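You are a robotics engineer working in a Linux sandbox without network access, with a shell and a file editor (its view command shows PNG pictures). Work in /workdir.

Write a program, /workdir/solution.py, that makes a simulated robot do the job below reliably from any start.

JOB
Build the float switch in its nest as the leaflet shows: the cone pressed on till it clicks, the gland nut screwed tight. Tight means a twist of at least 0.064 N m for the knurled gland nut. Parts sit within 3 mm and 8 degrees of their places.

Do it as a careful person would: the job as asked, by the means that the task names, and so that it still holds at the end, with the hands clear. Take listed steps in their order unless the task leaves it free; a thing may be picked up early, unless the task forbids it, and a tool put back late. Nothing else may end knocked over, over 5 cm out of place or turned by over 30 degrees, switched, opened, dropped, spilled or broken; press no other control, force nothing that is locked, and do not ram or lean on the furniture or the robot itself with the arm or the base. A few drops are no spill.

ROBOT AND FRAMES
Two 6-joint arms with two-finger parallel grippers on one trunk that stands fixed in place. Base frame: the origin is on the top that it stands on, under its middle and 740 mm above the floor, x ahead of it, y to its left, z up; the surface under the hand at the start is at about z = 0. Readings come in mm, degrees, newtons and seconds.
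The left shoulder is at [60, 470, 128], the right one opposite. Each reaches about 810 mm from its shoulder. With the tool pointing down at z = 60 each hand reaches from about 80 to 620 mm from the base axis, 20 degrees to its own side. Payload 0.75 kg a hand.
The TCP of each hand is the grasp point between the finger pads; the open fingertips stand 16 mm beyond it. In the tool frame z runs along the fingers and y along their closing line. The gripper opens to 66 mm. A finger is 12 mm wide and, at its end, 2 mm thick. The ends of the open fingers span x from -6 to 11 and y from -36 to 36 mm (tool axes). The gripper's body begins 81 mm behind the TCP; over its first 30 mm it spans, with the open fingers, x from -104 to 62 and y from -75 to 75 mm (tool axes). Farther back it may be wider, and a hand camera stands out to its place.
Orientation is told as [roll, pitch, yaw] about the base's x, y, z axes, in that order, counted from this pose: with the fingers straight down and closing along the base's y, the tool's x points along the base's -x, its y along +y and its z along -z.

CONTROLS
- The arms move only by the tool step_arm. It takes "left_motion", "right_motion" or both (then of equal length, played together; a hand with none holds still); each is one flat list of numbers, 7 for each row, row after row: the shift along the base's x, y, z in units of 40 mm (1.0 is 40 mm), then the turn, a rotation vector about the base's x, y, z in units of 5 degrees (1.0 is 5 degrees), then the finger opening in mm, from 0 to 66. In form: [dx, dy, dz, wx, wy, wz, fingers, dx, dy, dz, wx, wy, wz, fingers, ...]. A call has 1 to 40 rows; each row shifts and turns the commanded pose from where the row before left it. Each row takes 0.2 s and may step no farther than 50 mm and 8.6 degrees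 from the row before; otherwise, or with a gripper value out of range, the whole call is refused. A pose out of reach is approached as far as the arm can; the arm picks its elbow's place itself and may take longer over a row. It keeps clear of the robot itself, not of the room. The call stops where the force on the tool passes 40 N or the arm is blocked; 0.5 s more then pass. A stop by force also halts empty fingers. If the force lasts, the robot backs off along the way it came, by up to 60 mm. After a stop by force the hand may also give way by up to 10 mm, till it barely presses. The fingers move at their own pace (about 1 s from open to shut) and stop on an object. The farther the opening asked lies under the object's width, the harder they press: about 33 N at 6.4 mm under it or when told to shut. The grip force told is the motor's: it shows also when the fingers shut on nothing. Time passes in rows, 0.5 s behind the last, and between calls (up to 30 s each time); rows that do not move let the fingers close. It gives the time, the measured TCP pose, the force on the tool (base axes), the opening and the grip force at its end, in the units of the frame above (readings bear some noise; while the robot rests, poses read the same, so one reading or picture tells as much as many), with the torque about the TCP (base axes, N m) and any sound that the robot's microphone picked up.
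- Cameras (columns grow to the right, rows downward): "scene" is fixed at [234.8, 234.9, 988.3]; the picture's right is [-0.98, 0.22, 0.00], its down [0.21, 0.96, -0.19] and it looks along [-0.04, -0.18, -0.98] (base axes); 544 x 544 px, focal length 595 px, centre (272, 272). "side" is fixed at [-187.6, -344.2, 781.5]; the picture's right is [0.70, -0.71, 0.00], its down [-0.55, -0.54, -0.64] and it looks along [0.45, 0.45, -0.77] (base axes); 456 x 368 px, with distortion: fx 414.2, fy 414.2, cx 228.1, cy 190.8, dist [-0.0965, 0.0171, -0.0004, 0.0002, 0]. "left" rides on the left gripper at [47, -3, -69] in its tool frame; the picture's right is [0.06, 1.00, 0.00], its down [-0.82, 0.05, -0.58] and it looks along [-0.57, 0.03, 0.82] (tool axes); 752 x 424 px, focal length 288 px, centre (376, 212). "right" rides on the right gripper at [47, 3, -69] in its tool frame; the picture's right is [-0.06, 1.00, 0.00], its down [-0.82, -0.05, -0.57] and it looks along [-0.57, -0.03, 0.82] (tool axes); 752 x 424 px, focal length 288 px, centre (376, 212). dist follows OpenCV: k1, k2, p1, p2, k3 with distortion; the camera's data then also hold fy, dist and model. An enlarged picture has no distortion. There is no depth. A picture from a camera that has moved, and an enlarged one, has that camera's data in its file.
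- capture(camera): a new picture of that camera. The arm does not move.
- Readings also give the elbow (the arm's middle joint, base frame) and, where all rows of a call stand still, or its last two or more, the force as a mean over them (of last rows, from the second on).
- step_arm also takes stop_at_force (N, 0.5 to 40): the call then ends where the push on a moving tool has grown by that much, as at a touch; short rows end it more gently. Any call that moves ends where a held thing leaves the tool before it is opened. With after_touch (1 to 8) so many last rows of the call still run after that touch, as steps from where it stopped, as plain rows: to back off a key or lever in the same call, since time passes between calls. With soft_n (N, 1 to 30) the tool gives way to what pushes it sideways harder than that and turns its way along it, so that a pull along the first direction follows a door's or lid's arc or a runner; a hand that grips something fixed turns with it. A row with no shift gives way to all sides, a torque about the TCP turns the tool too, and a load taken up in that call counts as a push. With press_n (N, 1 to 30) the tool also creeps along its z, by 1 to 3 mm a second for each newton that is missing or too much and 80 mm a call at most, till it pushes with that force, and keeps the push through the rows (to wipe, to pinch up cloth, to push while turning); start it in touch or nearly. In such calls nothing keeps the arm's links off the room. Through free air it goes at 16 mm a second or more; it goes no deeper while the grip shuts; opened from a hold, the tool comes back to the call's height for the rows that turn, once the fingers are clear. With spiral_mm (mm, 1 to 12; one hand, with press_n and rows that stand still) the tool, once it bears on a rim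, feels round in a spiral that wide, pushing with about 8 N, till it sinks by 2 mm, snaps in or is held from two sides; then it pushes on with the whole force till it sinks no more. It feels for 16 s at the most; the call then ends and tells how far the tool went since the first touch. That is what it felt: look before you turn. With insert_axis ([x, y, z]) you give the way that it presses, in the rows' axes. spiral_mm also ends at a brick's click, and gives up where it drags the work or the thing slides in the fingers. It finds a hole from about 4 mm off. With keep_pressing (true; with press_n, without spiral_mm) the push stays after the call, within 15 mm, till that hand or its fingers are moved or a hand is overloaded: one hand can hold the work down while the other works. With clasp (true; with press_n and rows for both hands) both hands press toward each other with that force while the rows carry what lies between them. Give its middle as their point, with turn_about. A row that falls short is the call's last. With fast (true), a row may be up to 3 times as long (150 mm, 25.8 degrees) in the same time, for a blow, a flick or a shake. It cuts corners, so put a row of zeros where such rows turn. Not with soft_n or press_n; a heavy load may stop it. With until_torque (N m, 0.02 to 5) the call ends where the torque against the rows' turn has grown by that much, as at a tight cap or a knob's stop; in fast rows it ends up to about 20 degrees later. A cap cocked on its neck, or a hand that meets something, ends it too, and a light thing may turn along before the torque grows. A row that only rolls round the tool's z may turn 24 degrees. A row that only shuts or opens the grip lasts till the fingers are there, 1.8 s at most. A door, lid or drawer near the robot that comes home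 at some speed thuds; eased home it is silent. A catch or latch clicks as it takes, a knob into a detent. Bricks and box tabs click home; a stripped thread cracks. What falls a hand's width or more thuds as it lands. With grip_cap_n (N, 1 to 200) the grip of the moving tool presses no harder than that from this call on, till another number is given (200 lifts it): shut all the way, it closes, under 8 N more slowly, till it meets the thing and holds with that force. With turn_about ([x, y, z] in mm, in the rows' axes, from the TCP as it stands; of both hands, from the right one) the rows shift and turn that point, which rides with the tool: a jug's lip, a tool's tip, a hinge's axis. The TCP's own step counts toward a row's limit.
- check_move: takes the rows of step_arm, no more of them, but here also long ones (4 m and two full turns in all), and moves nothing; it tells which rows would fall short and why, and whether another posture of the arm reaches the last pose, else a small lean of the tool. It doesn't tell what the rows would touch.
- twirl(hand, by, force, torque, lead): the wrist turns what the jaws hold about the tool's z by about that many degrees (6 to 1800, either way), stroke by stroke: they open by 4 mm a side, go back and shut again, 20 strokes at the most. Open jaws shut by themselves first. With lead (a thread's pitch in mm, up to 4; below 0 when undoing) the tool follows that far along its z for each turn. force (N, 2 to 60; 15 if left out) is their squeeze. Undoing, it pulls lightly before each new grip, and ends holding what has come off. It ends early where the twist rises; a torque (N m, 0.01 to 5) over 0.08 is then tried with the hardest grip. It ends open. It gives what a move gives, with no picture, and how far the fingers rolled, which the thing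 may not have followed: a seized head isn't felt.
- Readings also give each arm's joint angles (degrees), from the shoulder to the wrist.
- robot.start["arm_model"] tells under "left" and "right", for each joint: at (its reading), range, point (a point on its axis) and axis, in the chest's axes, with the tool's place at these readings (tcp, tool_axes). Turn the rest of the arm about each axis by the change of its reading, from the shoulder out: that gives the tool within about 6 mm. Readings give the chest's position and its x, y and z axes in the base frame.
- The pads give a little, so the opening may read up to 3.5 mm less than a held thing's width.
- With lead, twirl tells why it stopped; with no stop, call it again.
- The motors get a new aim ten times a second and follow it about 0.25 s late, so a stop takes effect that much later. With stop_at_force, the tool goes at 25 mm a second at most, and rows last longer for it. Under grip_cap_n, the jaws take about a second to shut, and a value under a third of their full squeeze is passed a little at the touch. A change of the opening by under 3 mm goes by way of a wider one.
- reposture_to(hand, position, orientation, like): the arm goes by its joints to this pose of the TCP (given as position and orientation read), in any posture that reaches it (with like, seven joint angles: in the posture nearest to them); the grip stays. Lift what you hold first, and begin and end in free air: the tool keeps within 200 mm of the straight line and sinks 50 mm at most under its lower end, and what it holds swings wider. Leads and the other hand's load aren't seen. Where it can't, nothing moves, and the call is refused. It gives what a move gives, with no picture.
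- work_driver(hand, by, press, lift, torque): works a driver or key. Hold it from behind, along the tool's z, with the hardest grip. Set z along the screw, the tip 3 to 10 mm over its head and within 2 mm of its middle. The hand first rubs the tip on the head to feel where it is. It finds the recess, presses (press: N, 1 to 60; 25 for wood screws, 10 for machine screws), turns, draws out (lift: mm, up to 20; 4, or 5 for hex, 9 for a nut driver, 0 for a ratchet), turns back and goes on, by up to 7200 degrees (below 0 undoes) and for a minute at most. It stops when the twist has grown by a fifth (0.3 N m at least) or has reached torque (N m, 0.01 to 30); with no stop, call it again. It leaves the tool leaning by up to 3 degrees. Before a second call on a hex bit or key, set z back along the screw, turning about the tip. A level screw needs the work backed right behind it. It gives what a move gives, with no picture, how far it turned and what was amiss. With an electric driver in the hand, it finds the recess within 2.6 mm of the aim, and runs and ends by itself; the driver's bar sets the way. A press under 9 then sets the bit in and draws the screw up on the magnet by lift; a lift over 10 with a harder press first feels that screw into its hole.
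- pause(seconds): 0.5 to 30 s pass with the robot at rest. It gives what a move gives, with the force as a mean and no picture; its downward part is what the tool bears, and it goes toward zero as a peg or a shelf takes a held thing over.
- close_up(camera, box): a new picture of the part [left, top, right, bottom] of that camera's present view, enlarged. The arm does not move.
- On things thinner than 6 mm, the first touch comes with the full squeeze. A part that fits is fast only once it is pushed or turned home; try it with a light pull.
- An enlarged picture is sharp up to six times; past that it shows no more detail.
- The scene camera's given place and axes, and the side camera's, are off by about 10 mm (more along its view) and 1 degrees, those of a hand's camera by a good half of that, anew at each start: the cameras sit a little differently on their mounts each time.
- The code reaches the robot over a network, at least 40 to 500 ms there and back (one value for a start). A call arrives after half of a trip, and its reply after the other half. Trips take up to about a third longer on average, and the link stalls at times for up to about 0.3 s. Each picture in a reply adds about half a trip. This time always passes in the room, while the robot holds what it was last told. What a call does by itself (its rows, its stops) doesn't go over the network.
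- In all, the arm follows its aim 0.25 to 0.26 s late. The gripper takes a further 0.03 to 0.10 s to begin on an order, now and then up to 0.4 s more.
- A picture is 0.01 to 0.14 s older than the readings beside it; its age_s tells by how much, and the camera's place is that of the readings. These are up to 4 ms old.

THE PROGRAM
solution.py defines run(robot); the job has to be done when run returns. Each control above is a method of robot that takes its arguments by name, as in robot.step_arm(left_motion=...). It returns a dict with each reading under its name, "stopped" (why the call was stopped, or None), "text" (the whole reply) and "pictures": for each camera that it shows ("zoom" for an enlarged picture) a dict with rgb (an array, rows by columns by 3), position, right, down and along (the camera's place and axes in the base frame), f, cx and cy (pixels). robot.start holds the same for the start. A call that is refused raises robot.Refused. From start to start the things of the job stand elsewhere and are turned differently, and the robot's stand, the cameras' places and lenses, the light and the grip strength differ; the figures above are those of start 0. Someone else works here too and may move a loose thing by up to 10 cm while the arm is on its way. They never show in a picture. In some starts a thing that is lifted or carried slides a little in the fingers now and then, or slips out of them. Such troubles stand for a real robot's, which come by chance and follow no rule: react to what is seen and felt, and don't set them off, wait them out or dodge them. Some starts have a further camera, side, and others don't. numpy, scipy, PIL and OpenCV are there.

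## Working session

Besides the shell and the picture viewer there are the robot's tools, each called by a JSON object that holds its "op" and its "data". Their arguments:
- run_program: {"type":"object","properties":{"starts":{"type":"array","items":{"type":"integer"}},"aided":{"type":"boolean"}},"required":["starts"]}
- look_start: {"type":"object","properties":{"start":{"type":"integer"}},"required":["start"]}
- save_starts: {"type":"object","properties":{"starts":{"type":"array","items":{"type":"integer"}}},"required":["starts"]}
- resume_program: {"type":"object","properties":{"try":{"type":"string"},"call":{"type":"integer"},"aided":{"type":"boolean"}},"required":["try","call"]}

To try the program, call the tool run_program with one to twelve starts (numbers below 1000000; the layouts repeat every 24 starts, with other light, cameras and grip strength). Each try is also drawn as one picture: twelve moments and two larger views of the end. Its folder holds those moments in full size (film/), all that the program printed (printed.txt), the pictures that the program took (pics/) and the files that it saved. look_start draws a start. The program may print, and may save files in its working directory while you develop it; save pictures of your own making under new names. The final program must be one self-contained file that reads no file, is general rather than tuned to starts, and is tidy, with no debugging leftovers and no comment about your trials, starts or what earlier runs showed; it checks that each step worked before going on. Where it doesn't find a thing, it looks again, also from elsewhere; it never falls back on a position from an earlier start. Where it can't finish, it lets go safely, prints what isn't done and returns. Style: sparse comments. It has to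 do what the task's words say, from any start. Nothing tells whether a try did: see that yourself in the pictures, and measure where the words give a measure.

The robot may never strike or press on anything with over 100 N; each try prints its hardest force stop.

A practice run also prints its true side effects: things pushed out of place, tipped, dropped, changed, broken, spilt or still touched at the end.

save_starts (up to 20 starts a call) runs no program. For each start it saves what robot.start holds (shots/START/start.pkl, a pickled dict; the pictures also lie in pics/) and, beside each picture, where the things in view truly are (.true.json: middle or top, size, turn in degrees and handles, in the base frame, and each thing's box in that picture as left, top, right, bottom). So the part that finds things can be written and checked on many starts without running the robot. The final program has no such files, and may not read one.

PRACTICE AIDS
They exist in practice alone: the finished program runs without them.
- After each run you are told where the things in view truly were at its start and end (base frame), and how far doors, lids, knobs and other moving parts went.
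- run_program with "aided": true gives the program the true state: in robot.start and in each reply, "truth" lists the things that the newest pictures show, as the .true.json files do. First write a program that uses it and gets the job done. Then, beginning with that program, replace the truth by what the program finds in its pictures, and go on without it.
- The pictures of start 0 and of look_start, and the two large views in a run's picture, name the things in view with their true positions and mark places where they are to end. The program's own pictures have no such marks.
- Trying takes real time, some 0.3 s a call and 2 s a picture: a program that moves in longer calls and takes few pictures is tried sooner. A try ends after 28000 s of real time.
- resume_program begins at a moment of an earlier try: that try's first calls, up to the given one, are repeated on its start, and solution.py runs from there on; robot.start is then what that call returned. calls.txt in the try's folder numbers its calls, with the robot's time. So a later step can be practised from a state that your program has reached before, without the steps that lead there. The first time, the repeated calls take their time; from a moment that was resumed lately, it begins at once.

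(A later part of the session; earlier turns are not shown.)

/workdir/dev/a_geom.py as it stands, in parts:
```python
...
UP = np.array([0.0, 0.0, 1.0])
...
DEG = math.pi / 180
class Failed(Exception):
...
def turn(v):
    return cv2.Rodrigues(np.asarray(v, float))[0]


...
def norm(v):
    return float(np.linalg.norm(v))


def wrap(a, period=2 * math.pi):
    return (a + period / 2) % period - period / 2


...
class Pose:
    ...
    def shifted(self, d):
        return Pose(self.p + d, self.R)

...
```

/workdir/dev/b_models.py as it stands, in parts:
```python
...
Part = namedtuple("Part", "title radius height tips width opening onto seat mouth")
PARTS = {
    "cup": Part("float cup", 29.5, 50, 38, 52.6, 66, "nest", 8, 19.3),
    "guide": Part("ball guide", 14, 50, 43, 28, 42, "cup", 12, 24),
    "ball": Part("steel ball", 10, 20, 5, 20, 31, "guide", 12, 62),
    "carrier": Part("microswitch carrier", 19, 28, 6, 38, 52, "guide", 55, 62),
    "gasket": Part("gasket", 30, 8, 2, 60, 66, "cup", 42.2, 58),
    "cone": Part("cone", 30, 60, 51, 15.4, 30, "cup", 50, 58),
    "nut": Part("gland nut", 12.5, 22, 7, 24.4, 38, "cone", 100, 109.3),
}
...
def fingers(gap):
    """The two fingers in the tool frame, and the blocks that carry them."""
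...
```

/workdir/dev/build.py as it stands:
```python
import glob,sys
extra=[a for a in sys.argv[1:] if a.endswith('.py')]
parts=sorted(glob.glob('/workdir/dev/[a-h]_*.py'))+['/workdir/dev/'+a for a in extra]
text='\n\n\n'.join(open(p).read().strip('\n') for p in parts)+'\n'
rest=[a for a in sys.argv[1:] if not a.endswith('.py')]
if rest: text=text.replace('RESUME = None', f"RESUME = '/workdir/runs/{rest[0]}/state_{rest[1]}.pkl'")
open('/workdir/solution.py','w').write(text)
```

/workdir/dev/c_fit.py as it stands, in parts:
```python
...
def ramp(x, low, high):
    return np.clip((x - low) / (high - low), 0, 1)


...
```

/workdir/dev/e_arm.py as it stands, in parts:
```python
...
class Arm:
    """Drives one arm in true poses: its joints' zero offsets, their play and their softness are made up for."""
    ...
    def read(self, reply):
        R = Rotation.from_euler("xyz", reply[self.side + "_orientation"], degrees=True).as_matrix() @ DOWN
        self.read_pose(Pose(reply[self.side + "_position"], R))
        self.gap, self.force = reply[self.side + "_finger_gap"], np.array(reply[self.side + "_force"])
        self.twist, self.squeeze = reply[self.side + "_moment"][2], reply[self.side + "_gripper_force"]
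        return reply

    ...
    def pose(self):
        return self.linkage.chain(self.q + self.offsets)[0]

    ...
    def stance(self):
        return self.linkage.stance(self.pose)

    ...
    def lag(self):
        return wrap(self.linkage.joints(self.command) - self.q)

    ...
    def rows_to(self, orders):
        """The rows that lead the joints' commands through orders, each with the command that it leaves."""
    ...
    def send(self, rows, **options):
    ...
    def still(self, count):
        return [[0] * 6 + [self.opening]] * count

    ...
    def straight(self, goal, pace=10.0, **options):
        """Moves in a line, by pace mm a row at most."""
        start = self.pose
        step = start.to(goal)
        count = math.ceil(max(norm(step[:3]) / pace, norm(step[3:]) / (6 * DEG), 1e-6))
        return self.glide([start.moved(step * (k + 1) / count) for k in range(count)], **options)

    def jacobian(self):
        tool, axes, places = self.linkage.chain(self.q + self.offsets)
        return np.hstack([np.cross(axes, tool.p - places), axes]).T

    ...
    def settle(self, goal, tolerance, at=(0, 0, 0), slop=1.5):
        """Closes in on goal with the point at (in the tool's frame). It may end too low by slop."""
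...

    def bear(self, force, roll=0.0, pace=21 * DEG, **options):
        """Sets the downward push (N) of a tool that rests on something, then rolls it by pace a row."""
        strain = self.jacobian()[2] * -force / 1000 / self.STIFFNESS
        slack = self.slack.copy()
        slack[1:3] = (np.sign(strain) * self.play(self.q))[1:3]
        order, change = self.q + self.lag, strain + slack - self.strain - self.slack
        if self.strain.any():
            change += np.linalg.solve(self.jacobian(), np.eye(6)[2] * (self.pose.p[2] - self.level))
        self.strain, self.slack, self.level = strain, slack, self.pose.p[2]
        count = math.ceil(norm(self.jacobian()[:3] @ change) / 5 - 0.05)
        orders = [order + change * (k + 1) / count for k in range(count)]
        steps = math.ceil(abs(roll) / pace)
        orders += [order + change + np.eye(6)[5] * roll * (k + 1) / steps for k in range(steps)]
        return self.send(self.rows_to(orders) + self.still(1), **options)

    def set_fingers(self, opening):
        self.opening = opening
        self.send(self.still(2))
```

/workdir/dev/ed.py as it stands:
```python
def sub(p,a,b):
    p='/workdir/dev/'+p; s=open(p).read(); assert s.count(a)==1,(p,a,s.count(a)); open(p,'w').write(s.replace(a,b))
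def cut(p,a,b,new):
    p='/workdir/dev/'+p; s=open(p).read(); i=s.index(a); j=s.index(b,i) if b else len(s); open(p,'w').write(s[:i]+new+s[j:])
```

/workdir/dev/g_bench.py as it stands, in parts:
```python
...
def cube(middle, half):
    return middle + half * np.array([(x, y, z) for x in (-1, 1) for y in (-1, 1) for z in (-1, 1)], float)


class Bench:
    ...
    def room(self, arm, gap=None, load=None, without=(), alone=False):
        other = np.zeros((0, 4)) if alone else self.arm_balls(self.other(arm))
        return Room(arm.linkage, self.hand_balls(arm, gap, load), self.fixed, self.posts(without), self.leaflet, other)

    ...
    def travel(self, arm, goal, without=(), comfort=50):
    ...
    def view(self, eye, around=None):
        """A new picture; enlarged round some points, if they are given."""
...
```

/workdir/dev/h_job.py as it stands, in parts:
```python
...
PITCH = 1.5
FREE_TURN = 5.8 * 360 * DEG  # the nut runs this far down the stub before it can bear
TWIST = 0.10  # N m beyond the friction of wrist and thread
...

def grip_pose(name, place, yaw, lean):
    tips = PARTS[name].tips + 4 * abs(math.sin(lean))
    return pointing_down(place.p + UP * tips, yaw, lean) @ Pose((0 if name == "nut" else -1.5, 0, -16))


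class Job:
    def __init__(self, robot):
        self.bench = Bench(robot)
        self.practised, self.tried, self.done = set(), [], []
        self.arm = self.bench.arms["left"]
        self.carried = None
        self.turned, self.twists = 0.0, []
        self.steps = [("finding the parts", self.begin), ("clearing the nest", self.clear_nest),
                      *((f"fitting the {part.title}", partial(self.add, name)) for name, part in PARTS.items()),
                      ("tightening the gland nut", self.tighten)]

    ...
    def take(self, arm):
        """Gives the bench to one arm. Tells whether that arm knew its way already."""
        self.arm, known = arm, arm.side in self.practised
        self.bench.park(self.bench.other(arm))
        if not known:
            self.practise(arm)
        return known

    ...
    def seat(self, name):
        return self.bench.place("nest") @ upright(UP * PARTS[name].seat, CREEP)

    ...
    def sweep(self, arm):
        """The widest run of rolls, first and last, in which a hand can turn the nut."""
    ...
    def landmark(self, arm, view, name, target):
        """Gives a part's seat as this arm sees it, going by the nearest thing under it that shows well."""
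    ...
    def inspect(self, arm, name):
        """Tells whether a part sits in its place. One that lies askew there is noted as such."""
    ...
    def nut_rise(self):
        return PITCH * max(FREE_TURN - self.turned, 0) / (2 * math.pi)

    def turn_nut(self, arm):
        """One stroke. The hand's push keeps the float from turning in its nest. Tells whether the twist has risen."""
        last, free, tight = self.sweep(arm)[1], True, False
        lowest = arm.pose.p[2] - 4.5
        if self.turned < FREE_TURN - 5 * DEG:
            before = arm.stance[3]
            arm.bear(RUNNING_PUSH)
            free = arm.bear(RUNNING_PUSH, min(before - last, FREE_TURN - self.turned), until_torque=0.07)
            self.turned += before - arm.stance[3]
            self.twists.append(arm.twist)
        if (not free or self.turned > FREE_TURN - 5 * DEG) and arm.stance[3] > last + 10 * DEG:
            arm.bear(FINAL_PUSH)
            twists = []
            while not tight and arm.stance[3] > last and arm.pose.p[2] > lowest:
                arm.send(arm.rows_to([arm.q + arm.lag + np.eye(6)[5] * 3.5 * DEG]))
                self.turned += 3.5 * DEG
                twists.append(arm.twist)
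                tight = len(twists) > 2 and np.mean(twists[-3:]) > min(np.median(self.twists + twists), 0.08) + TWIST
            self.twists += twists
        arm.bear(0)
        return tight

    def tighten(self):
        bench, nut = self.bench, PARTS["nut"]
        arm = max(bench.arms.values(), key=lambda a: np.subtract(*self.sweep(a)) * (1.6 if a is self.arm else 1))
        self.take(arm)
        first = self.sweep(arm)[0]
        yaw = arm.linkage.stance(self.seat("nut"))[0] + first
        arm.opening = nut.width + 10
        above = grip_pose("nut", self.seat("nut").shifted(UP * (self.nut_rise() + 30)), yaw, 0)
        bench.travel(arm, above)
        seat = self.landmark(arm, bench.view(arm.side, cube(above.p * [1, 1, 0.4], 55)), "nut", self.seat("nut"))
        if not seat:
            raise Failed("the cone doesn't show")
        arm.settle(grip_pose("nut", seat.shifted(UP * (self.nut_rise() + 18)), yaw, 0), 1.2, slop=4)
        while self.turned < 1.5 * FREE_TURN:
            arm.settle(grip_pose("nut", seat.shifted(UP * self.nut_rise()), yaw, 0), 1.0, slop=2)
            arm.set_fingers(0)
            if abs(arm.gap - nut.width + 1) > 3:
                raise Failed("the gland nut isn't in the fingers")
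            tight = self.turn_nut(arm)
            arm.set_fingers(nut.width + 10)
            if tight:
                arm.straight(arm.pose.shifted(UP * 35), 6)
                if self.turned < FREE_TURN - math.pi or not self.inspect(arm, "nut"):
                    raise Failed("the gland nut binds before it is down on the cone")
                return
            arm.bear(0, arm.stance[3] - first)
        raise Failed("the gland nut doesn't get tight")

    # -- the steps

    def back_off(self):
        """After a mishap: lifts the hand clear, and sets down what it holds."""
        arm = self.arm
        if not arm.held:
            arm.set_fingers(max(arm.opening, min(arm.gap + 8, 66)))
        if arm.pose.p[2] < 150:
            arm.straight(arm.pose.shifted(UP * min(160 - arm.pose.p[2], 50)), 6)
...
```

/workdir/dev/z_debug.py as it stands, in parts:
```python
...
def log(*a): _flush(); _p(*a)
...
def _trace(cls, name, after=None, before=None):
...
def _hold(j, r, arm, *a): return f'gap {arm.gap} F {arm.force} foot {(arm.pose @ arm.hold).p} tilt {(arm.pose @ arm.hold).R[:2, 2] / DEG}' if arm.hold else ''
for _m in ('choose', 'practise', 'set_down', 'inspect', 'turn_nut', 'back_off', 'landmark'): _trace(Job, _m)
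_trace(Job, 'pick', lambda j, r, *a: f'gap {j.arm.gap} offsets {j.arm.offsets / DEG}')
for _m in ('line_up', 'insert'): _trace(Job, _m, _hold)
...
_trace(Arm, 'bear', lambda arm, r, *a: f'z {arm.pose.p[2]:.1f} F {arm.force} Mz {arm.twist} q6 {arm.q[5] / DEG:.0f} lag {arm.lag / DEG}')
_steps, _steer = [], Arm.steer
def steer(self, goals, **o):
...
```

```bash
cd /workdir; cat > /tmp/p.py <<'EOF'
exec(open('/workdir/dev/ed.py').read())
cut('e_arm.py', "    def bear(self", "    def set_fingers(", '''    def bear(self, force):
        """Sets the downward push (N) of a tool that rests on something, and takes the twist off its wrist."""
        J, play = self.jacobian(), self.play(self.q)
        strain, slack = J[2] * -force / 1000 / self.STIFFNESS, np.clip(self.slack, -play, play)
        slack[1:3] = (np.sign(strain) * play)[1:3]
        sunk = self.level - self.pose.p[2] if self.strain.any() else 0
        change = strain + slack - self.strain - self.slack - np.linalg.solve(J, np.eye(6)[2] * sunk)
        change[5] = -self.lag[5]
        self.strain, self.slack, self.level = strain, slack, self.pose.p[2]
        return self.shift(change, math.ceil(norm(J[:3] @ change) / 5 + 1e-6))

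    def roll(self, angle, pace=21 * DEG, **options):
        return self.shift(np.eye(6)[5] * angle, math.ceil(abs(angle) / pace), **options)

    def shift(self, change, count, **options):
        """Changes the joints' commands in count rows."""
        order = self.q + self.lag
        return self.send(self.rows_to([order + change * (k + 1) / count for k in range(count)]) + self.still(1), **options)

''')
cut('h_job.py', "FREE_TURN = ", "\n\ndef grip_pose", '''FREE_TURN = 2135 * DEG  # the nut runs this far down the stub before it bears
TWIST = 0.075  # N m beyond the friction of the wrist
CREEP = 6 * DEG  # the float turns along by about this much while the nut is screwed on
''')
sub('h_job.py', "self.turned, self.twists = 0.0, []", "self.turned, self.stalls = 0.0, 0")
cut('h_job.py', "    def turn_nut(self", "    def tighten(self", '''    def turn_nut(self, arm):
        """One stroke. The hand's push keeps the float from turning in its nest; too hard a push slides the fingers."""
        last, lowest = self.sweep(arm)[1], arm.pose.p[2] - 2.5
        while self.stalls < 3 and arm.stance[3] > last + 5 * DEG and arm.pose.p[2] > lowest:
            before, rest = arm.stance[3], FREE_TURN - self.turned
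            arm.bear(arm.squeeze * (0.38 + 0.1 * ramp(-rest, 25 * DEG, 45 * DEG)))
            if rest > 12 * DEG:
                stalled = not arm.roll(min(before - last, rest), until_torque=TWIST)
            else:
                stalled = not arm.roll((8 if self.stalls else 12) * DEG, 3 * DEG, until_torque=TWIST)
            step = before - arm.stance[3]
            self.turned += step
            self.stalls = stalled + (self.stalls if step < 10 * DEG else 0)
        arm.bear(0)

''')
cut('h_job.py', "        while self.turned < 1.5 * FREE_TURN:", "    # -- the steps", '''        self.stalls = 0
        while self.stalls < 3:
            if self.turned > 1.4 * FREE_TURN:
                raise Failed("the gland nut doesn't get tight")
            if first - arm.stance[3] > 5 * DEG:
                arm.roll(arm.stance[3] - first)
            arm.settle(grip_pose("nut", seat.shifted(UP * self.nut_rise()), yaw, 0), 1.0, slop=1.5)
            arm.set_fingers(0)
            if abs(arm.gap - nut.width + 1) > 3:
                raise Failed("the gland nut isn't in the fingers")
            self.turn_nut(arm)
            arm.set_fingers(nut.width + 10)
        arm.straight(arm.pose.shifted(UP * 35), 6)
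        if self.nut_rise() > 0.7 or not self.inspect(arm, "nut"):
            raise Failed("the gland nut binds before it is down on the cone")

''')
sub('z_debug.py', "_steps, _steer = [], Arm.steer", '''_trace(Arm, 'roll', lambda arm, r, *a: f'z {arm.pose.p[2]:.1f} F {arm.force} Mz {arm.twist} q6 {arm.q[5] / DEG:.1f}')
_steps, _steer = [], Arm.steer''')
sub('z_debug.py', "_trace(Job, 'pick', lambda", "_trace(Job, 'turn_nut', lambda j, r, *a: f'turned {j.turned / DEG:.0f} stalls {j.stalls}')\n_trace(Job, 'pick', lambda")
sub('z_debug.py', "'inspect', 'turn_nut', 'back_off'", "'inspect', 'back_off'")
EOF
python3 /tmp/p.py; python3 dev/build.py z_debug.py 025_start15 266
cat > dev/nt.sh <<'EOF'
#!/bin/bash
# nt.sh RUN : the nut phase with the truth
sed -n '/^== ()/,$p' /workdir/runs/$1/log.txt | grep -v "^settle\|^   \[\|^landmark\|>>" | awk '/^       T/{t=$0; next} {print $0 " |" t; t=""}' | sed 's/  */ /g; s/lag \[[^]]*\]//; s/carrier z[^ ]* y[^ ]* t[^ ]*//; s/cone z[^ ]* y[^ ]* t[^ ]*//; s/\.0 / /g' | grep -v "^set_fingers(3\|^bear(0)\|^roll(-\|^travel" | cut -c1-150
EOF
chmod +x dev/nt.sh
```

```text
(no output)
```

{"op": "resume_program", "data": {"try": "025_start15", "call": 266, "aided": true}}

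```text
start 15: the program ran to its end; ended at 605 s after 74 calls; force stops 0; side effects: none; picture: runs/029_start15/film.png
truly, at the start (base frame, mm): float cup middle [85.0, -72.0, 25.0], turned 126.0 degrees; ball guide middle [-29.0, -82.0, 25.0], turned -73.0 degrees; steel ball middle [133.0, -219.0, 10.0], turned 127.0 degrees; microswitch carrier middle [233.0, 54.0, 13.0], turned 109.0 degrees; float gasket middle [362.0, 219.0, 4.0], turned 34.0 degrees; float cone middle [227.0, 221.0, 30.0], turned -110.0 degrees; knurled gland nut middle [178.0, 112.0, 11.0], turned -160.0 degrees; ball rest middle [21.0, -191.0, 6.0], turned 45.0 degrees; leaflet middle [-72.0, 202.0, 133.0], turned 49.0 degrees
truly, at the end (base frame, mm): float cup middle [156.0, 13.0, 33.0], turned 99.0 degrees; float gasket middle [156.0, 14.0, 46.0], turned 87.0 degrees; float cone middle [156.0, 13.0, 80.0], turned -133.0 degrees; knurled gland nut middle [156.0, 13.0, 111.0], turned -166.0 degrees; leaflet middle [-72.0, 202.0, 133.0], turned 49.0 degrees
```

```bash
cd /workdir; dev/nt.sh 029_start15 | tail -32
```

```text
roll(5.42) -> True z 129.4 F [-1.5 5.7 7.1] Mz 0.06 q6 151.9 #290(+1) t497 | T cup z33 y101 t1  nut z116 y-17 t1.0
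turn_nut(left) -> None turned 928 stalls 0 #291(+3) t499 |
set_fingers(0) -> None gap 23.9 sq 24.7 F [-0.5 4.1 0. ] z 130.1 #295(+1) t507 | T cup z33 y101 t1  nut z116 y-18 t1.0
bear(9.39) -> True z 129.5 F [ 2.8 -6.3 17.7] Mz 0.03 q6 -158  #296(+1) t509 | T cup z33 y101 t0  nut z116 y-17 t0.0
roll(5.41) -> True z 128 F [-0.2 6.7 9.6] Mz 0.01 q6 151.7 #297(+1) t514 | T cup z33 y101 t1  nut z115 y32 t1.0
turn_nut(left) -> None turned 1237 stalls 0 #298(+3) t516 |
set_fingers(0) -> None gap 23.9 sq 24.2 F [ 0.5 -9.7 0.6] z 128.8 #302(+1) t523 | T cup z33 y101 t0  nut z115 y32 t0.0
bear(9.20) -> True z 128.5 F [ 1.1 -7. 15.7] Mz 0 q6 -158  #303(+1) t526 | T cup z33 y102 t0  nut z114 y33 t0.0
roll(5.42) -> True z 127.1 F [-0.7 5.4 8.3] Mz 0.06 q6 151.9 #304(+1) t530 | T cup z33 y101 t1  nut z113 y83 t1.0
turn_nut(left) -> None turned 1547 stalls 0 #305(+3) t532 |
set_fingers(0) -> None gap 23.9 sq 25.2 F [-0.1 0. -0.5] z 126.5 #308(+1) t539 | T cup z33 y102 t0  nut z113 y83 t0.0
bear(9.58) -> True z 126.2 F [ 1.7 -11.5 18. ] Mz 0.02 q6 -158  #309(+1) t541 | T cup z33 y102 t0  nut z113 y84 t0.0
roll(5.41) -> True z 124.5 F [ 0.4 -0.7 10.5] Mz 0.06 q6 151.6 #310(+1) t545 | T cup z33 y100 t1  nut z112 y136 t0.0
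turn_nut(left) -> None turned 1856 stalls 0 #311(+3) t547 |
set_fingers(0) -> None gap 23.6 sq 25.6 F [ 1. -1.8 -0.1] z 127.7 #319(+1) t560 | T cup z33 y100 t0  nut z112 y137 t0.0
bear(9.73) -> True z 127 F [ 3.6 -11.8 18.3] Mz 0.01 q6 -158  #320(+1) t562 | T cup z33 y100 t1  nut z112 y137 t1.0
roll(4.87) -> True z 125.3 F [-0.8 6.4 9. ] Mz 0.06 q6 120.9 #321(+1) t566 | T cup z33 y100 t1  nut z111 y-143 t1.0
bear(9.46) -> True z 124.9 F [ 1.1 -4.9 13.6] Mz -0.01 q6 121  #322(+1) t567 | T cup z33 y100 t1  nut z111 y-143 t1.0
roll(0.21, 0.05) -> True z 124.8 F [ 0.2 2.4 12.2] Mz 0.08 q6 132 #323(+1) t570 | T cup z33 y99 t1  nut z111 y-154 t1.0
turn_nut(left) -> None turned 2145 stalls 0 #324(+5) t572 |
set_fingers(0) -> None gap 23.9 sq 25.3 F [ 1.6 -7.2 2.3] z 124 #327(+1) t578 | T cup z33 y99 t0  nut z111 y-154 t0.0
bear(9.61) -> True z 123.8 F [ 2.2 -9.5 17.7] Mz -0.01 q6 -158  #328(+1) t580 | T cup z33 y100 t0  nut z110 y-154 t0.0
roll(0.21, 0.05) -> False z 123.8 F [ 1.5 -3.5 5.4] Mz -0.08 q6 -151.5 #329(+1) t582 | T cup z33 y99 t0  nut z111 y-160 t0.0
bear(9.46) -> True z 123.8 F [-0.3 1.8 11.5] Mz -0.04 q6 -152  #330(+1) t584 | T cup z33 y100 t0  nut z110 y-160 t0.0
roll(0.14, 0.05) -> False z 123.8 F [ 0.4 -4. 3. ] Mz -0.08 q6 -148 #331(+1) t585 | T cup z33 y100 t0  nut z111 y-164 t0.0
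bear(9.50) -> True z 123.7 F [-0.4 4.1 10.5] Mz 0.01 q6 -148  #332(+1) t587 | T cup z33 y100 t0  nut z110 y-163 t0.0
roll(0.14, 0.05) -> False z 123.8 F [-0.1 -1.5 1.5] Mz -0.04 q6 -146.1 #333(+1) t588 | T cup z33 y99 t0  nut z111 y-166 t0.0
turn_nut(left) -> None turned 2157 stalls 3 #334(+7) t589 |
inspect(left, nut) -> True #338(+2) t596 |
tighten() -> None #338(+72) t596 |
set_fingers(42.70) -> None gap 42.8 sq 0 F [ 1.4 -9.5 1.4] z 185.9 #339(+1) t598 | T cup z33 y99 t0  nut z111 y-166 t0.0
back_off() -> None #339(+1) t598 |
```

```bash
cd /workdir; cat > /tmp/p.py <<'EOF'
exec(open('/workdir/dev/ed.py').read())
cut('h_job.py', "    def turn_nut(self", "    def tighten(self", '''    def turn_nut(self, arm):
        """One stroke. The hand's push keeps the float from turning in its nest; too hard a push slides the fingers."""
        last, lowest = self.sweep(arm)[1], arm.pose.p[2] - 2.5
        while self.stalls < 3 and arm.stance[3] > last + 5 * DEG and arm.pose.p[2] > lowest:
            before, rest = arm.stance[3], FREE_TURN - self.turned
            arm.bear(arm.squeeze * (0.45 if self.stalls and rest < 0 else 0.38))
            if rest > 12 * DEG:
                stalled = not arm.roll(min(before - last, rest), until_torque=SNUG)
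            else:
                stalled = not arm.roll(8 * DEG, 3 * DEG, until_torque=TIGHT if self.stalls else SNUG)
                stalled |= arm.twist > TIGHT + 0.02
            step = before - arm.stance[3]
            self.turned += step
            self.stalls = stalled + (self.stalls if step < 12 * DEG else 0)
        arm.bear(0)

''')
sub('h_job.py', "TWIST = 0.075  # N m beyond the friction of the wrist\n", "SNUG, TIGHT = 0.075, 0.115  # N m\n")
sub('z_debug.py', "_trace(Job, 'turn_nut', lambda", "_trace(Job, 'turn_nut', lambda")
EOF
python3 /tmp/p.py; python3 dev/build.py z_debug.py 025_start15 266
```

```text
(no output)
```

{"op": "resume_program", "data": {"try": "025_start15", "call": 266, "aided": true}}

```text
start 15: the program ran to its end; ended at 719 s after 154 calls; force stops 0; side effects: none; picture: runs/030_start15/film.png
truly, at the start (base frame, mm): float cup middle [85.0, -72.0, 25.0], turned 126.0 degrees; ball guide middle [-29.0, -82.0, 25.0], turned -73.0 degrees; steel ball middle [133.0, -219.0, 10.0], turned 127.0 degrees; microswitch carrier middle [233.0, 54.0, 13.0], turned 109.0 degrees; float gasket middle [362.0, 219.0, 4.0], turned 34.0 degrees; float cone middle [227.0, 221.0, 30.0], turned -110.0 degrees; knurled gland nut middle [178.0, 112.0, 11.0], turned -160.0 degrees; ball rest middle [21.0, -191.0, 6.0], turned 45.0 degrees; leaflet middle [-72.0, 202.0, 133.0], turned 49.0 degrees
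truly, at the end (base frame, mm): float cup middle [155.0, 15.0, 33.0], turned 75.0 degrees; float gasket middle [155.0, 15.0, 46.0], turned 63.0 degrees; float cone middle [155.0, 15.0, 80.0], turned -157.0 degrees; knurled gland nut middle [155.0, 15.0, 111.0], turned 164.0 degrees; leaflet middle [-72.0, 202.0, 133.0], turned 49.0 degrees
```

```bash
cd /workdir; dev/nt.sh 030_start15 | sed -n '/turned 185/,$p' | grep -v "^bear" | cut -c1-130 | head -70
```

```text
turn_nut(left) -> None turned 1854 stalls 0 #326(+3) t565 |
set_fingers(0) -> None gap 23.6 sq 24.6 F [ 0. -0.2 4.4] z 123.5 #336(+1) t579 | T cup z33 y102 t1  nut z112 y139 t1.0
roll(4.90) -> True z 120.2 F [ 0.3 -1.7 8. ] Mz 0.05 q6 122.5 #338(+1) t584 | T cup z33 y101 t1  nut z111 y-142 t1.0
turn_nut(left) -> None turned 2134 stalls 0 #339(+3) t586 |
set_fingers(0) -> None gap 23.9 sq 24.7 F [-0.5 0.5 3. ] z 124.3 #344(+1) t595 | T cup z33 y101 t1  nut z111 y-142 t1.0
roll(0.14, 0.05) -> True z 123.3 F [ 1.2 -8.3 16.6] Mz 0.06 q6 -150.9 #346(+1) t598 | T cup z33 y101 t0  nut z110 y-147 t0.0
roll(0.14, 0.05) -> True z 123.1 F [-1. 0.4 10.6] Mz 0.07 q6 -143.9 #348(+1) t601 | T cup z33 y101 t0  nut z111 y-153 t0.0
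roll(0.14, 0.05) -> False z 122.8 F [ 0.8 -3.9 3.2] Mz -0.05 q6 -139.3 #350(+1) t604 | T cup z33 y102 t0  nut z111 y-157 t0.0
roll(0.14, 0.05) -> True z 122.5 F [-0.5 1.7 13.1] Mz 0.03 q6 -132.2 #352(+1) t608 | T cup z33 y99 t0  nut z110 y-163 t0.0
roll(0.14, 0.05) -> True z 122.4 F [-1.4 4.6 9.1] Mz 0.07 q6 -125 #354(+1) t611 | T cup z33 y93 t0  nut z110 y-170 t0.0
roll(0.14, 0.05) -> True z 122.3 F [-2.5 5.7 9.4] Mz 0.06 q6 -117.8 #356(+1) t614 | T cup z33 y87 t0  nut z110 y-176 t0.0
roll(0.14, 0.05) -> True z 122.2 F [ 1.3 -4.8 16.3] Mz 0.16 q6 -110.4 #358(+1) t618 | T cup z33 y81 t0  nut z110 y177 t0.0
roll(0.14, 0.05) -> True z 121.8 F [ 1.2 -4.1 16.6] Mz 0.03 q6 -103.1 #360(+1) t621 | T cup z33 y74 t0  nut z110 y170 t0.0
turn_nut(left) -> None turned 2188 stalls 2 #361(+17) t623 |
set_fingers(0) -> None gap 23.9 sq 25.3 F [-1.9 7.3 -0.8] z 125.6 #365(+1) t628 | T cup z33 y75 t0  nut z111 y171 t0.0
roll(0.14, 0.05) -> True z 123 F [ 1. -3.8 12.9] Mz 0.11 q6 -151.1 #367(+1) t632 | T cup z33 y74 t1  nut z111 y170 t1.0
turn_nut(left) -> None turned 2194 stalls 2 #368(+3) t634 |
set_fingers(0) -> None gap 23.9 sq 24.9 F [ 1.4 -4.5 0.6] z 124 #371(+1) t638 | T cup z33 y75 t0  nut z111 y171 t0.0
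roll(0.14, 0.05) -> True z 122.1 F [ 0.8 0.4 13.6] Mz 0.09 q6 -151.5 #373(+1) t642 | T cup z33 y75 t0  nut z111 y171 t0.0
roll(0.14, 0.05) -> True z 121.4 F [ 2.2 -7.4 17.9] Mz 0.08 q6 -144.8 #375(+1) t645 | T cup z33 y75 t0  nut z110 y167 t0.0
turn_nut(left) -> None turned 2208 stalls 2 #376(+5) t647 |
set_fingers(0) -> None gap 23.9 sq 25.5 F [-0.2 -0.5 -0.4] z 125.3 #380(+1) t652 | T cup z33 y75 t0  nut z111 y168 t0.0
roll(0.14, 0.05) -> True z 122.5 F [ 1.3 -8.3 18.4] Mz 0.04 q6 -150.6 #382(+1) t657 | T cup z33 y76 t0  nut z110 y168 t0.0
turn_nut(left) -> None turned 2215 stalls 2 #383(+3) t659 |
set_fingers(0) -> None gap 23.9 sq 24.5 F [ 2.7 -10.3 1. ] z 124.2 #387(+1) t664 | T cup z33 y77 t1  nut z111 y169 t1.0
roll(0.14, 0.05) -> True z 122.4 F [ 2.8 -6.3 17.5] Mz 0.07 q6 -150.1 #389(+1) t668 | T cup z33 y75 t0  nut z110 y168 t0.0
roll(0.14, 0.05) -> True z 121.1 F [ 2.2 -6.9 18. ] Mz 0.1 q6 -143.2 #391(+1) t671 | T cup z33 y75 t0  nut z110 y166 t0.0
turn_nut(left) -> None turned 2229 stalls 2 #392(+5) t673 |
set_fingers(0) -> None gap 23.9 sq 25.1 F [-2.8 11.6 0.2] z 125.3 #401(+1) t684 | T cup z33 y75 t0  nut z111 y166 t0.0
roll(0.14, 0.05) -> True z 122.8 F [ 2.1 -6.8 15.9] Mz 0.12 q6 -150.8 #403(+1) t688 | T cup z33 y74 t0  nut z110 y164 t1.0
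roll(0.14, 0.05) -> True z 120.9 F [ 0.7 2.4 11.7] Mz 0.1 q6 -144 #405(+1) t691 | T cup z33 y74 t0  nut z110 y163 t0.0
turn_nut(left) -> None turned 2242 stalls 2 #406(+5) t693 |
set_fingers(0) -> None gap 23.9 sq 24.4 F [ 3.3 -14.4 0.2] z 124 #411(+1) t699 | T cup z33 y74 t0  nut z111 y164 t0.0
roll(0.14, 0.05) -> False z 123 F [-0.5 4.3 0.4] Mz -0.03 q6 -154.7 #413(+1) t703 | T cup z33 y75 t0  nut z111 y163 t0.0
turn_nut(left) -> None turned 2245 stalls 3 #414(+3) t704 |
inspect(left, nut) -> True #418(+2) t710 |
tighten() -> None #418(+152) t710 |
set_fingers(41.80) -> None gap 41.9 sq 0.1 F [ 3. -13.3 1.6] z 185.2 #419(+1) t712 | T cup z33 y75 t0  nut z111 y164 t0.0
back_off() -> None #419(+1) t712 |
```

```bash
cd /workdir
cat > dev/n7.py <<'EOF'
def _tr(robot):
    t = {x['name'].split()[-1]: x for x in robot.last['truth']}
    return t['cup']['yaw'], t['nut']['yaw'], t['cup']['tilt']
def tighten(self):
    bench, nut = self.bench, PARTS["nut"]; robot = bench.robot
    arm = self.arm
    first, last = self.sweep(arm)
    yaw = arm.linkage.stance(self.seat("nut"))[0] + first
    arm.opening = nut.width + 14
    above = grip_pose("nut", self.seat("nut").shifted(UP * (self.nut_rise() + 30)), yaw, 0)
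    bench.travel(arm, above)
    c0, n0, _ = _tr(robot)
    seat = self.landmark(arm, bench.view(arm.side, cube(above.p * [1, 1, 0.4], 55)), "nut", self.seat("nut"))
    arm.settle(grip_pose("nut", seat.shifted(UP * (self.nut_rise() + 18)), yaw, 0), 1.2, slop=4)
    def rel():
        c, n, _ = _tr(robot); return 2160 + wrap((n0 - c0) - (n - c), 360)
    while self.turned < FREE_TURN - 5 * DEG:
        arm.settle(grip_pose("nut", seat.shifted(UP * self.nut_rise()), yaw, 0), 1.0, slop=2)
        arm.set_fingers(0); before = arm.stance[3]
        arm.bear(7); arm.roll(min(before - last, FREE_TURN - self.turned), until_torque=0.075)
        self.turned += before - arm.stance[3]; arm.bear(0); arm.set_fingers(nut.width + 14); arm.roll(arm.stance[3] - first)
    log('RES free done', rel(), 'spin', _tr(robot)[0] - c0)
    for push, off in TRIALS:
        arm.settle(grip_pose("nut", seat, yaw, 0) @ Pose((0, off, 0)), 1.0, slop=1.5)
        arm.set_fingers(0); z0 = arm.pose.p[2]; r0 = rel(); c1 = _tr(robot)[0]; b = arm.stance[3]; t0 = _tr(robot)[2]
        arm.bear(push); out = []
        for k in range(5):
            arm.roll(6 * DEG, 3 * DEG)
            out.append(f'[{rel():.0f} s{wrap(_tr(robot)[0] - c1, 360):.0f} t{_tr(robot)[2]:.0f} M{arm.twist:.2f} z{z0 - arm.pose.p[2]:.1f}]')
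        log(f'RES push {push} off {off} from {r0:.0f} t{t0:.0f}:', *out, f'hand {r0 + (b - arm.stance[3]) / DEG:.0f}')
        arm.bear(0); arm.set_fingers(nut.width + 14)
        arm.settle(grip_pose("nut", seat, yaw - 30 * DEG, 0) @ Pose((0, 4, 0)), 1.0, slop=1.5)
        arm.set_fingers(0); arm.bear(9); arm.roll(-max(rel() - 2142, 1) * DEG, 4 * DEG); arm.bear(0); arm.set_fingers(nut.width + 14)
    arm.straight(arm.pose.shifted(UP * 35), 6)
Job.tighten = tighten; tighten.__name__ = 'tighten'
TRIALS = [(9, 4), (9, -4), (6, 4), (6, -4), (9, 0), (4, 4), (4, -4), (6, 6), (6, -6), (9, 2), (9, -2), (2, 6), (6, 0), (9, 4), (6, 4)]
EOF
python3 dev/build.py z_debug.py n7.py 025_start15 266
```

```text
(no output)
```

{"op": "resume_program", "data": {"try": "025_start15", "call": 266, "aided": true}}

```text
start 15: the program ran to its end; ended at 999 s after 350 calls; force stops 0; side effects: none; picture: runs/031_start15/film.png
truly, at the start (base frame, mm): float cup middle [85.0, -72.0, 25.0], turned 126.0 degrees; ball guide middle [-29.0, -82.0, 25.0], turned -73.0 degrees; steel ball middle [133.0, -219.0, 10.0], turned 127.0 degrees; microswitch carrier middle [233.0, 54.0, 13.0], turned 109.0 degrees; float gasket middle [362.0, 219.0, 4.0], turned 34.0 degrees; float cone middle [227.0, 221.0, 30.0], turned -110.0 degrees; knurled gland nut middle [178.0, 112.0, 11.0], turned -160.0 degrees; ball rest middle [21.0, -191.0, 6.0], turned 45.0 degrees; leaflet middle [-72.0, 202.0, 133.0], turned 49.0 degrees
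truly, at the end (base frame, mm): float cup middle [155.0, 15.0, 33.0], turned 12.0 degrees; float gasket middle [155.0, 15.0, 46.0], turned -1.0 degrees; float cone middle [155.0, 15.0, 80.0], turned 137.0 degrees; knurled gland nut middle [155.0, 15.0, 111.0], turned 118.0 degrees; leaflet middle [-72.0, 202.0, 133.0], turned 49.0 degrees
```

```bash
cd /workdir; grep "^RES" runs/031_start15/log.txt; cat runs/031_start15/printed.txt | head
```

```text
RES free done 2133.0 spin -1.0
RES push 9 off 4 from 2133 t2: [2138 s1 t1 M0.08 z0.8] [2142 s0 t1 M0.08 z1.4] [2147 s0 t1 M0.06 z1.6] [2150 s-1 t1 M0.17 z2.0] [2155 s-1 t1 M0.14 z2.1] hand 2162
RES push 9 off -4 from 2145 t2: [2148 s-2 t0 M0.10 z1.2] [2154 s-2 t0 M0.12 z1.3] [2159 s-3 t0 M0.14 z1.3] [2163 s-5 t0 M0.19 z1.4] [2163 s-10 t0 M0.14 z1.5] hand 2173
RES push 6 off 4 from 2144 t3: [2149 s0 t1 M0.08 z1.0] [2154 s-1 t1 M0.15 z1.1] [2159 s-2 t1 M0.12 z1.1] [2163 s-4 t1 M0.16 z1.3] [2162 s-10 t1 M0.16 z1.4] hand 2173
RES push 6 off -4 from 2148 t2: [2151 s-1 t0 M0.11 z1.2] [2157 s-2 t0 M0.13 z1.3] [2161 s-3 t0 M0.14 z1.3] [2163 s-7 t0 M0.11 z1.4] [2163 s-12 t0 M0.20 z1.5] hand 2177
RES push 9 off 0 from 2142 t0: [2147 s0 t0 M0.11 z0.4] [2152 s-1 t0 M0.11 z0.4] [2157 s-2 t0 M0.08 z0.4] [2162 s-3 t0 M0.13 z0.5] [2163 s-7 t1 M0.15 z0.5] hand 2170
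RES push 4 off 4 from 2145 t3: [2149 s0 t1 M0.11 z1.2] [2154 s-1 t1 M0.12 z1.3] [2160 s-1 t1 M0.13 z1.3] [2163 s-3 t1 M0.16 z1.1] [2163 s-8 t1 M0.13 z1.3] hand 2174
RES push 4 off -4 from 2146 t2: [2149 s-1 t0 M0.10 z1.3] [2154 s-2 t0 M0.12 z1.3] [2156 s-5 t0 M0.14 z1.4] [2155 s-9 t0 M0.12 z1.9] [2157 s-12 t1 M0.17 z2.2] hand 2175
RES push 6 off 6 from 2144 t4: [2148 s-1 t3 M0.08 z1.0] [2153 s-2 t3 M0.15 z1.0] [2158 s-3 t3 M0.16 z1.2] [2163 s-4 t2 M0.21 z1.2] [2164 s-9 t2 M0.16 z1.1] hand 2173
RES push 6 off -6 from 2146 t3: [2151 s0 t2 M0.13 z1.4] [2156 s-1 t1 M0.12 z1.5] [2162 s-1 t1 M0.13 z1.6] [2164 s-5 t1 M0.16 z1.7] [2164 s-11 t1 M0.18 z1.7] hand 2175
RES push 9 off 2 from 2147 t2: [2151 s0 t0 M0.08 z1.3] [2155 s-1 t1 M0.10 z1.6] [2158 s-1 t1 M0.11 z1.9] [2162 s-2 t1 M0.10 z1.9] [2164 s-5 t1 M0.16 z2.3] hand 2176
RES push 9 off -2 from 2145 t1: [2150 s0 t0 M0.08 z0.9] [2155 s-1 t0 M0.12 z1.3] [2159 s-2 t0 M0.13 z1.3] [2159 s-4 t0 M0.15 z2.1] [2160 s-6 t0 M0.12 z2.7] hand 2174
RES push 2 off 6 from 2143 t4: [2146 s-2 t3 M0.07 z0.5] [2151 s-2 t3 M0.12 z0.6] [2155 s-4 t3 M0.11 z0.8] [2156 s-9 t3 M0.14 z0.7] [2157 s-14 t2 M0.09 z0.7] hand 2172
RES push 6 off 0 from 2143 t0: [2147 s-1 t0 M0.08 z0.2] [2151 s-2 t0 M0.11 z0.4] [2155 s-2 t0 M0.10 z0.8] [2158 s-5 t0 M0.13 z1.0] [2162 s-6 t0 M0.12 z1.1] hand 2172
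RES push 9 off 4 from 2144 t2: [2148 s0 t1 M0.05 z1.3] [2152 s-1 t1 M0.09 z1.4] [2156 s-2 t1 M0.12 z1.5] [2158 s-2 t1 M0.17 z1.9] [2159 s-6 t1 M0.14 z2.1] hand 2173
RES push 6 off 4 from 2145 t3: [2148 s-2 t2 M0.07 z1.2] [2152 s-3 t2 M0.07 z1.2] [2157 s-4 t1 M0.09 z1.3] [2162 s-5 t1 M0.15 z1.3] [2165 s-8 t1 M0.17 z1.4] hand 2174
```

```bash
cd /workdir
cat > /tmp/p.py <<'EOF'
exec(open('/workdir/dev/ed.py').read())
cut('h_job.py', "    def turn_nut(self", "    # -- the steps", '''    def grip_nut(self, arm, seat, aside=0.0):
        """Grips the nut with the hand rolled back as far as there is room."""
        first = self.sweep(arm)[0]
        if first - arm.stance[3] > 5 * DEG:
            arm.roll(arm.stance[3] - first)
        goal = grip_pose("nut", seat.shifted(UP * self.nut_rise()), arm.linkage.stance(seat)[0] + first, 0)
        arm.settle(goal @ Pose((0, aside, 0)), 1.0)
        arm.set_fingers(0)
        if abs(arm.gap - PARTS["nut"].width + 1) > 3:
            raise Failed("the gland nut isn't in the fingers")

    def turn_nut(self, arm, angle, pace, torque):
        """Tells whether the torque stopped the turn. The push holds the float; a harder one would slide the fingers."""
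        before = arm.stance[3]
        arm.bear(0.28 * arm.squeeze)
        free = arm.roll(max(min(angle, before - self.sweep(arm)[1]), 3 * DEG), pace, until_torque=torque)
        self.turned += before - arm.stance[3]
        return not free

    def free_nut(self, arm):
        arm.bear(0)
        arm.set_fingers(PARTS["nut"].opening)

    def run_down(self, arm, seat):
        stalls = 0
        while self.turned < FREE_TURN - 8 * DEG and stalls < 2:
            self.grip_nut(arm, seat)
            stalls = stalls + 1 if self.turn_nut(arm, FREE_TURN - self.turned, 21 * DEG, SNUG) else 0
            self.free_nut(arm)

    def pull_tight(self, arm, seat):
        """Turns in small steps till the twist has shown twice. Gripped off centre, the float leans and holds best."""
        signs = 0
        for _ in range(8):
            self.grip_nut(arm, seat, 5.5)
            lowest = arm.pose.p[2] - 3.5
            for _ in range(8):
                signs += self.turn_nut(arm, 6.5 * DEG, 3.3 * DEG, TIGHT) or arm.twist > TIGHT + 0.025
                if signs == 2 or arm.pose.p[2] < lowest:
                    break
            self.free_nut(arm)
            if signs == 2:
                return
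        raise Failed("the gland nut doesn't get tight")

    def tighten(self):
        bench = self.bench
        arm = max(bench.arms.values(), key=lambda a: np.subtract(*self.sweep(a)) * (1.6 if a is self.arm else 1))
        self.take(arm)
        arm.opening = PARTS["nut"].opening
        yaw = arm.linkage.stance(self.seat("nut"))[0] + self.sweep(arm)[0]
        above = grip_pose("nut", self.seat("nut").shifted(UP * (self.nut_rise() + 30)), yaw, 0)
        bench.travel(arm, above)
        seat = self.landmark(arm, bench.view(arm.side, cube(above.p * [1, 1, 0.4], 55)), "nut", self.seat("nut"))
        if not seat:
            raise Failed("the cone doesn't show")
        arm.settle(grip_pose("nut", seat.shifted(UP * (self.nut_rise() + 18)), yaw, 0), 1.2, slop=4)
        self.run_down(arm, seat)
        self.pull_tight(arm, seat)
        arm.straight(arm.pose.shifted(UP * 35), 6)
        if self.nut_rise() > 0.7 or not self.inspect(arm, "nut"):
            raise Failed("the gland nut binds before it is down on the cone")

''')
sub('h_job.py', "SNUG, TIGHT = 0.075, 0.115", "SNUG, TIGHT = 0.075, 0.11")
sub('h_job.py', "self.turned, self.stalls = 0.0, 0", "self.turned = 0.0")
sub('b_models.py', 'Part("gland nut", 12.5, 22, 7, 24.4, 38,', 'Part("gland nut", 12.5, 22, 7, 24.4, 40,')
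sub('z_debug.py', "f'turned {j.turned / DEG:.0f} stalls {j.stalls}'", "f'turned {j.turned / DEG:.0f}'")
EOF
python3 /tmp/p.py; python3 dev/build.py z_debug.py 025_start15 266
```

```text
(no output)
```

{"op": "resume_program", "data": {"try": "025_start15", "call": 266, "aided": true}}

```text
start 15: the program ran to its end; ended at 613 s after 84 calls; force stops 0; side effects: none; picture: runs/032_start15/film.png
truly, at the start (base frame, mm): float cup middle [85.0, -72.0, 25.0], turned 126.0 degrees; ball guide middle [-29.0, -82.0, 25.0], turned -73.0 degrees; steel ball middle [133.0, -219.0, 10.0], turned 127.0 degrees; microswitch carrier middle [233.0, 54.0, 13.0], turned 109.0 degrees; float gasket middle [362.0, 219.0, 4.0], turned 34.0 degrees; float cone middle [227.0, 221.0, 30.0], turned -110.0 degrees; knurled gland nut middle [178.0, 112.0, 11.0], turned -160.0 degrees; ball rest middle [21.0, -191.0, 6.0], turned 45.0 degrees; leaflet middle [-72.0, 202.0, 133.0], turned 49.0 degrees
truly, at the end (base frame, mm): float cup middle [155.0, 14.0, 33.0], turned 95.0 degrees; float gasket middle [155.0, 14.0, 46.0], turned 83.0 degrees; float cone middle [155.0, 14.0, 80.0], turned -137.0 degrees; knurled gland nut middle [155.0, 14.0, 111.0], turned -177.0 degrees; leaflet middle [-72.0, 202.0, 133.0], turned 49.0 degrees
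```

```bash
cd /workdir; cat runs/032_start15/printed.txt | head; dev/nt.sh 032_start15 | sed -n '/turned 185/,$p' | grep -v "^bear\|^turn_nut" | cut -c1-130 | head -40
```

```text
set_fingers(40) -> None gap 39.7 sq 0 F [-0.5 -0.7 -1.1] z 125.8 #314(+1) t549 | T cup z33 y102 t0  nut z112 y138 t0.0
set_fingers(0) -> None gap 23.6 sq 24.9 F [-0.2 -0.3 5.1] z 124.7 #318(+1) t556 | T cup z33 y102 t0  nut z112 y138 t1.0
roll(4.88, 0.37) -> True z 122.9 F [-0.5 3.9 5.5] Mz 0.03 q6 120.9 #320(+1) t562 | T cup z33 y101 t1  nut z111 y-142 t1.0
set_fingers(40) -> None gap 39.7 sq 0 F [-0.1 -3.9 -0.2] z 123.9 #322(+1) t565 | T cup z33 y101 t0  nut z111 y-142 t0.0
set_fingers(0) -> None gap 24.2 sq 25.3 F [-0.5 4.7 1.4] z 122.6 #327(+1) t574 | T cup z34 y101 t4  nut z112 y-142 t4.0
roll(0.11, 0.06) -> True z 121.6 F [ 2.9 -4.9 11.2] Mz 0.08 q6 -152.9 #329(+1) t576 | T cup z34 y101 t2  nut z111 y-146 t2.0
roll(0.11, 0.06) -> True z 121.4 F [ 3.6 -8.2 14.6] Mz 0.06 q6 -147.4 #331(+1) t579 | T cup z34 y101 t2  nut z111 y-152 t2.0
roll(0.11, 0.06) -> True z 121.1 F [ 4.4 -7.5 14.3] Mz 0.05 q6 -142.1 #333(+1) t582 | T cup z34 y100 t2  nut z111 y-156 t2.0
roll(0.11, 0.06) -> True z 120.1 F [ 4.5 -12.1 15.6] Mz 0.09 q6 -136.4 #335(+1) t584 | T cup z33 y100 t1  nut z111 y-159 t1.0
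roll(0.11, 0.06) -> True z 120.1 F [ 3.1 -2.2 10.5] Mz 0.08 q6 -130.8 #337(+1) t587 | T cup z34 y99 t2  nut z111 y-164 t2.0
roll(0.11, 0.06) -> True z 119.8 F [ 4. -1.2 9.8] Mz 0.16 q6 -125.5 #339(+1) t590 | T cup z34 y98 t2  nut z111 y-168 t2.0
roll(0.11, 0.06) -> True z 119.6 F [ 5.4 -12.1 15.7] Mz 0.11 q6 -120.1 #341(+1) t593 | T cup z34 y97 t2  nut z111 y-173 t2.0
roll(0.11, 0.06) -> False z 119.6 F [ 1.3 -5.8 2.8] Mz -0.07 q6 -116.2 #343(+1) t596 | T cup z34 y96 t2  nut z111 y-176 t2.0
set_fingers(40) -> None gap 39.7 sq 0 F [ 0.2 1. -0.2] z 123 #345(+1) t598 | T cup z33 y95 t0  nut z111 y-177 t0.0
inspect(left, nut) -> True #348(+2) t605 |
tighten() -> None #348(+82) t605 |
set_fingers(47.70) -> None gap 47.7 sq 0.1 F [0.5 0.8 1.2] z 184.6 #349(+1) t606 | T cup z33 y95 t0  nut z111 y-177 t0.0
back_off() -> None #349(+1) t606 |
```

```bash
cd /workdir; python3 dev/build.py z_debug.py
```

```text
(no output)
```

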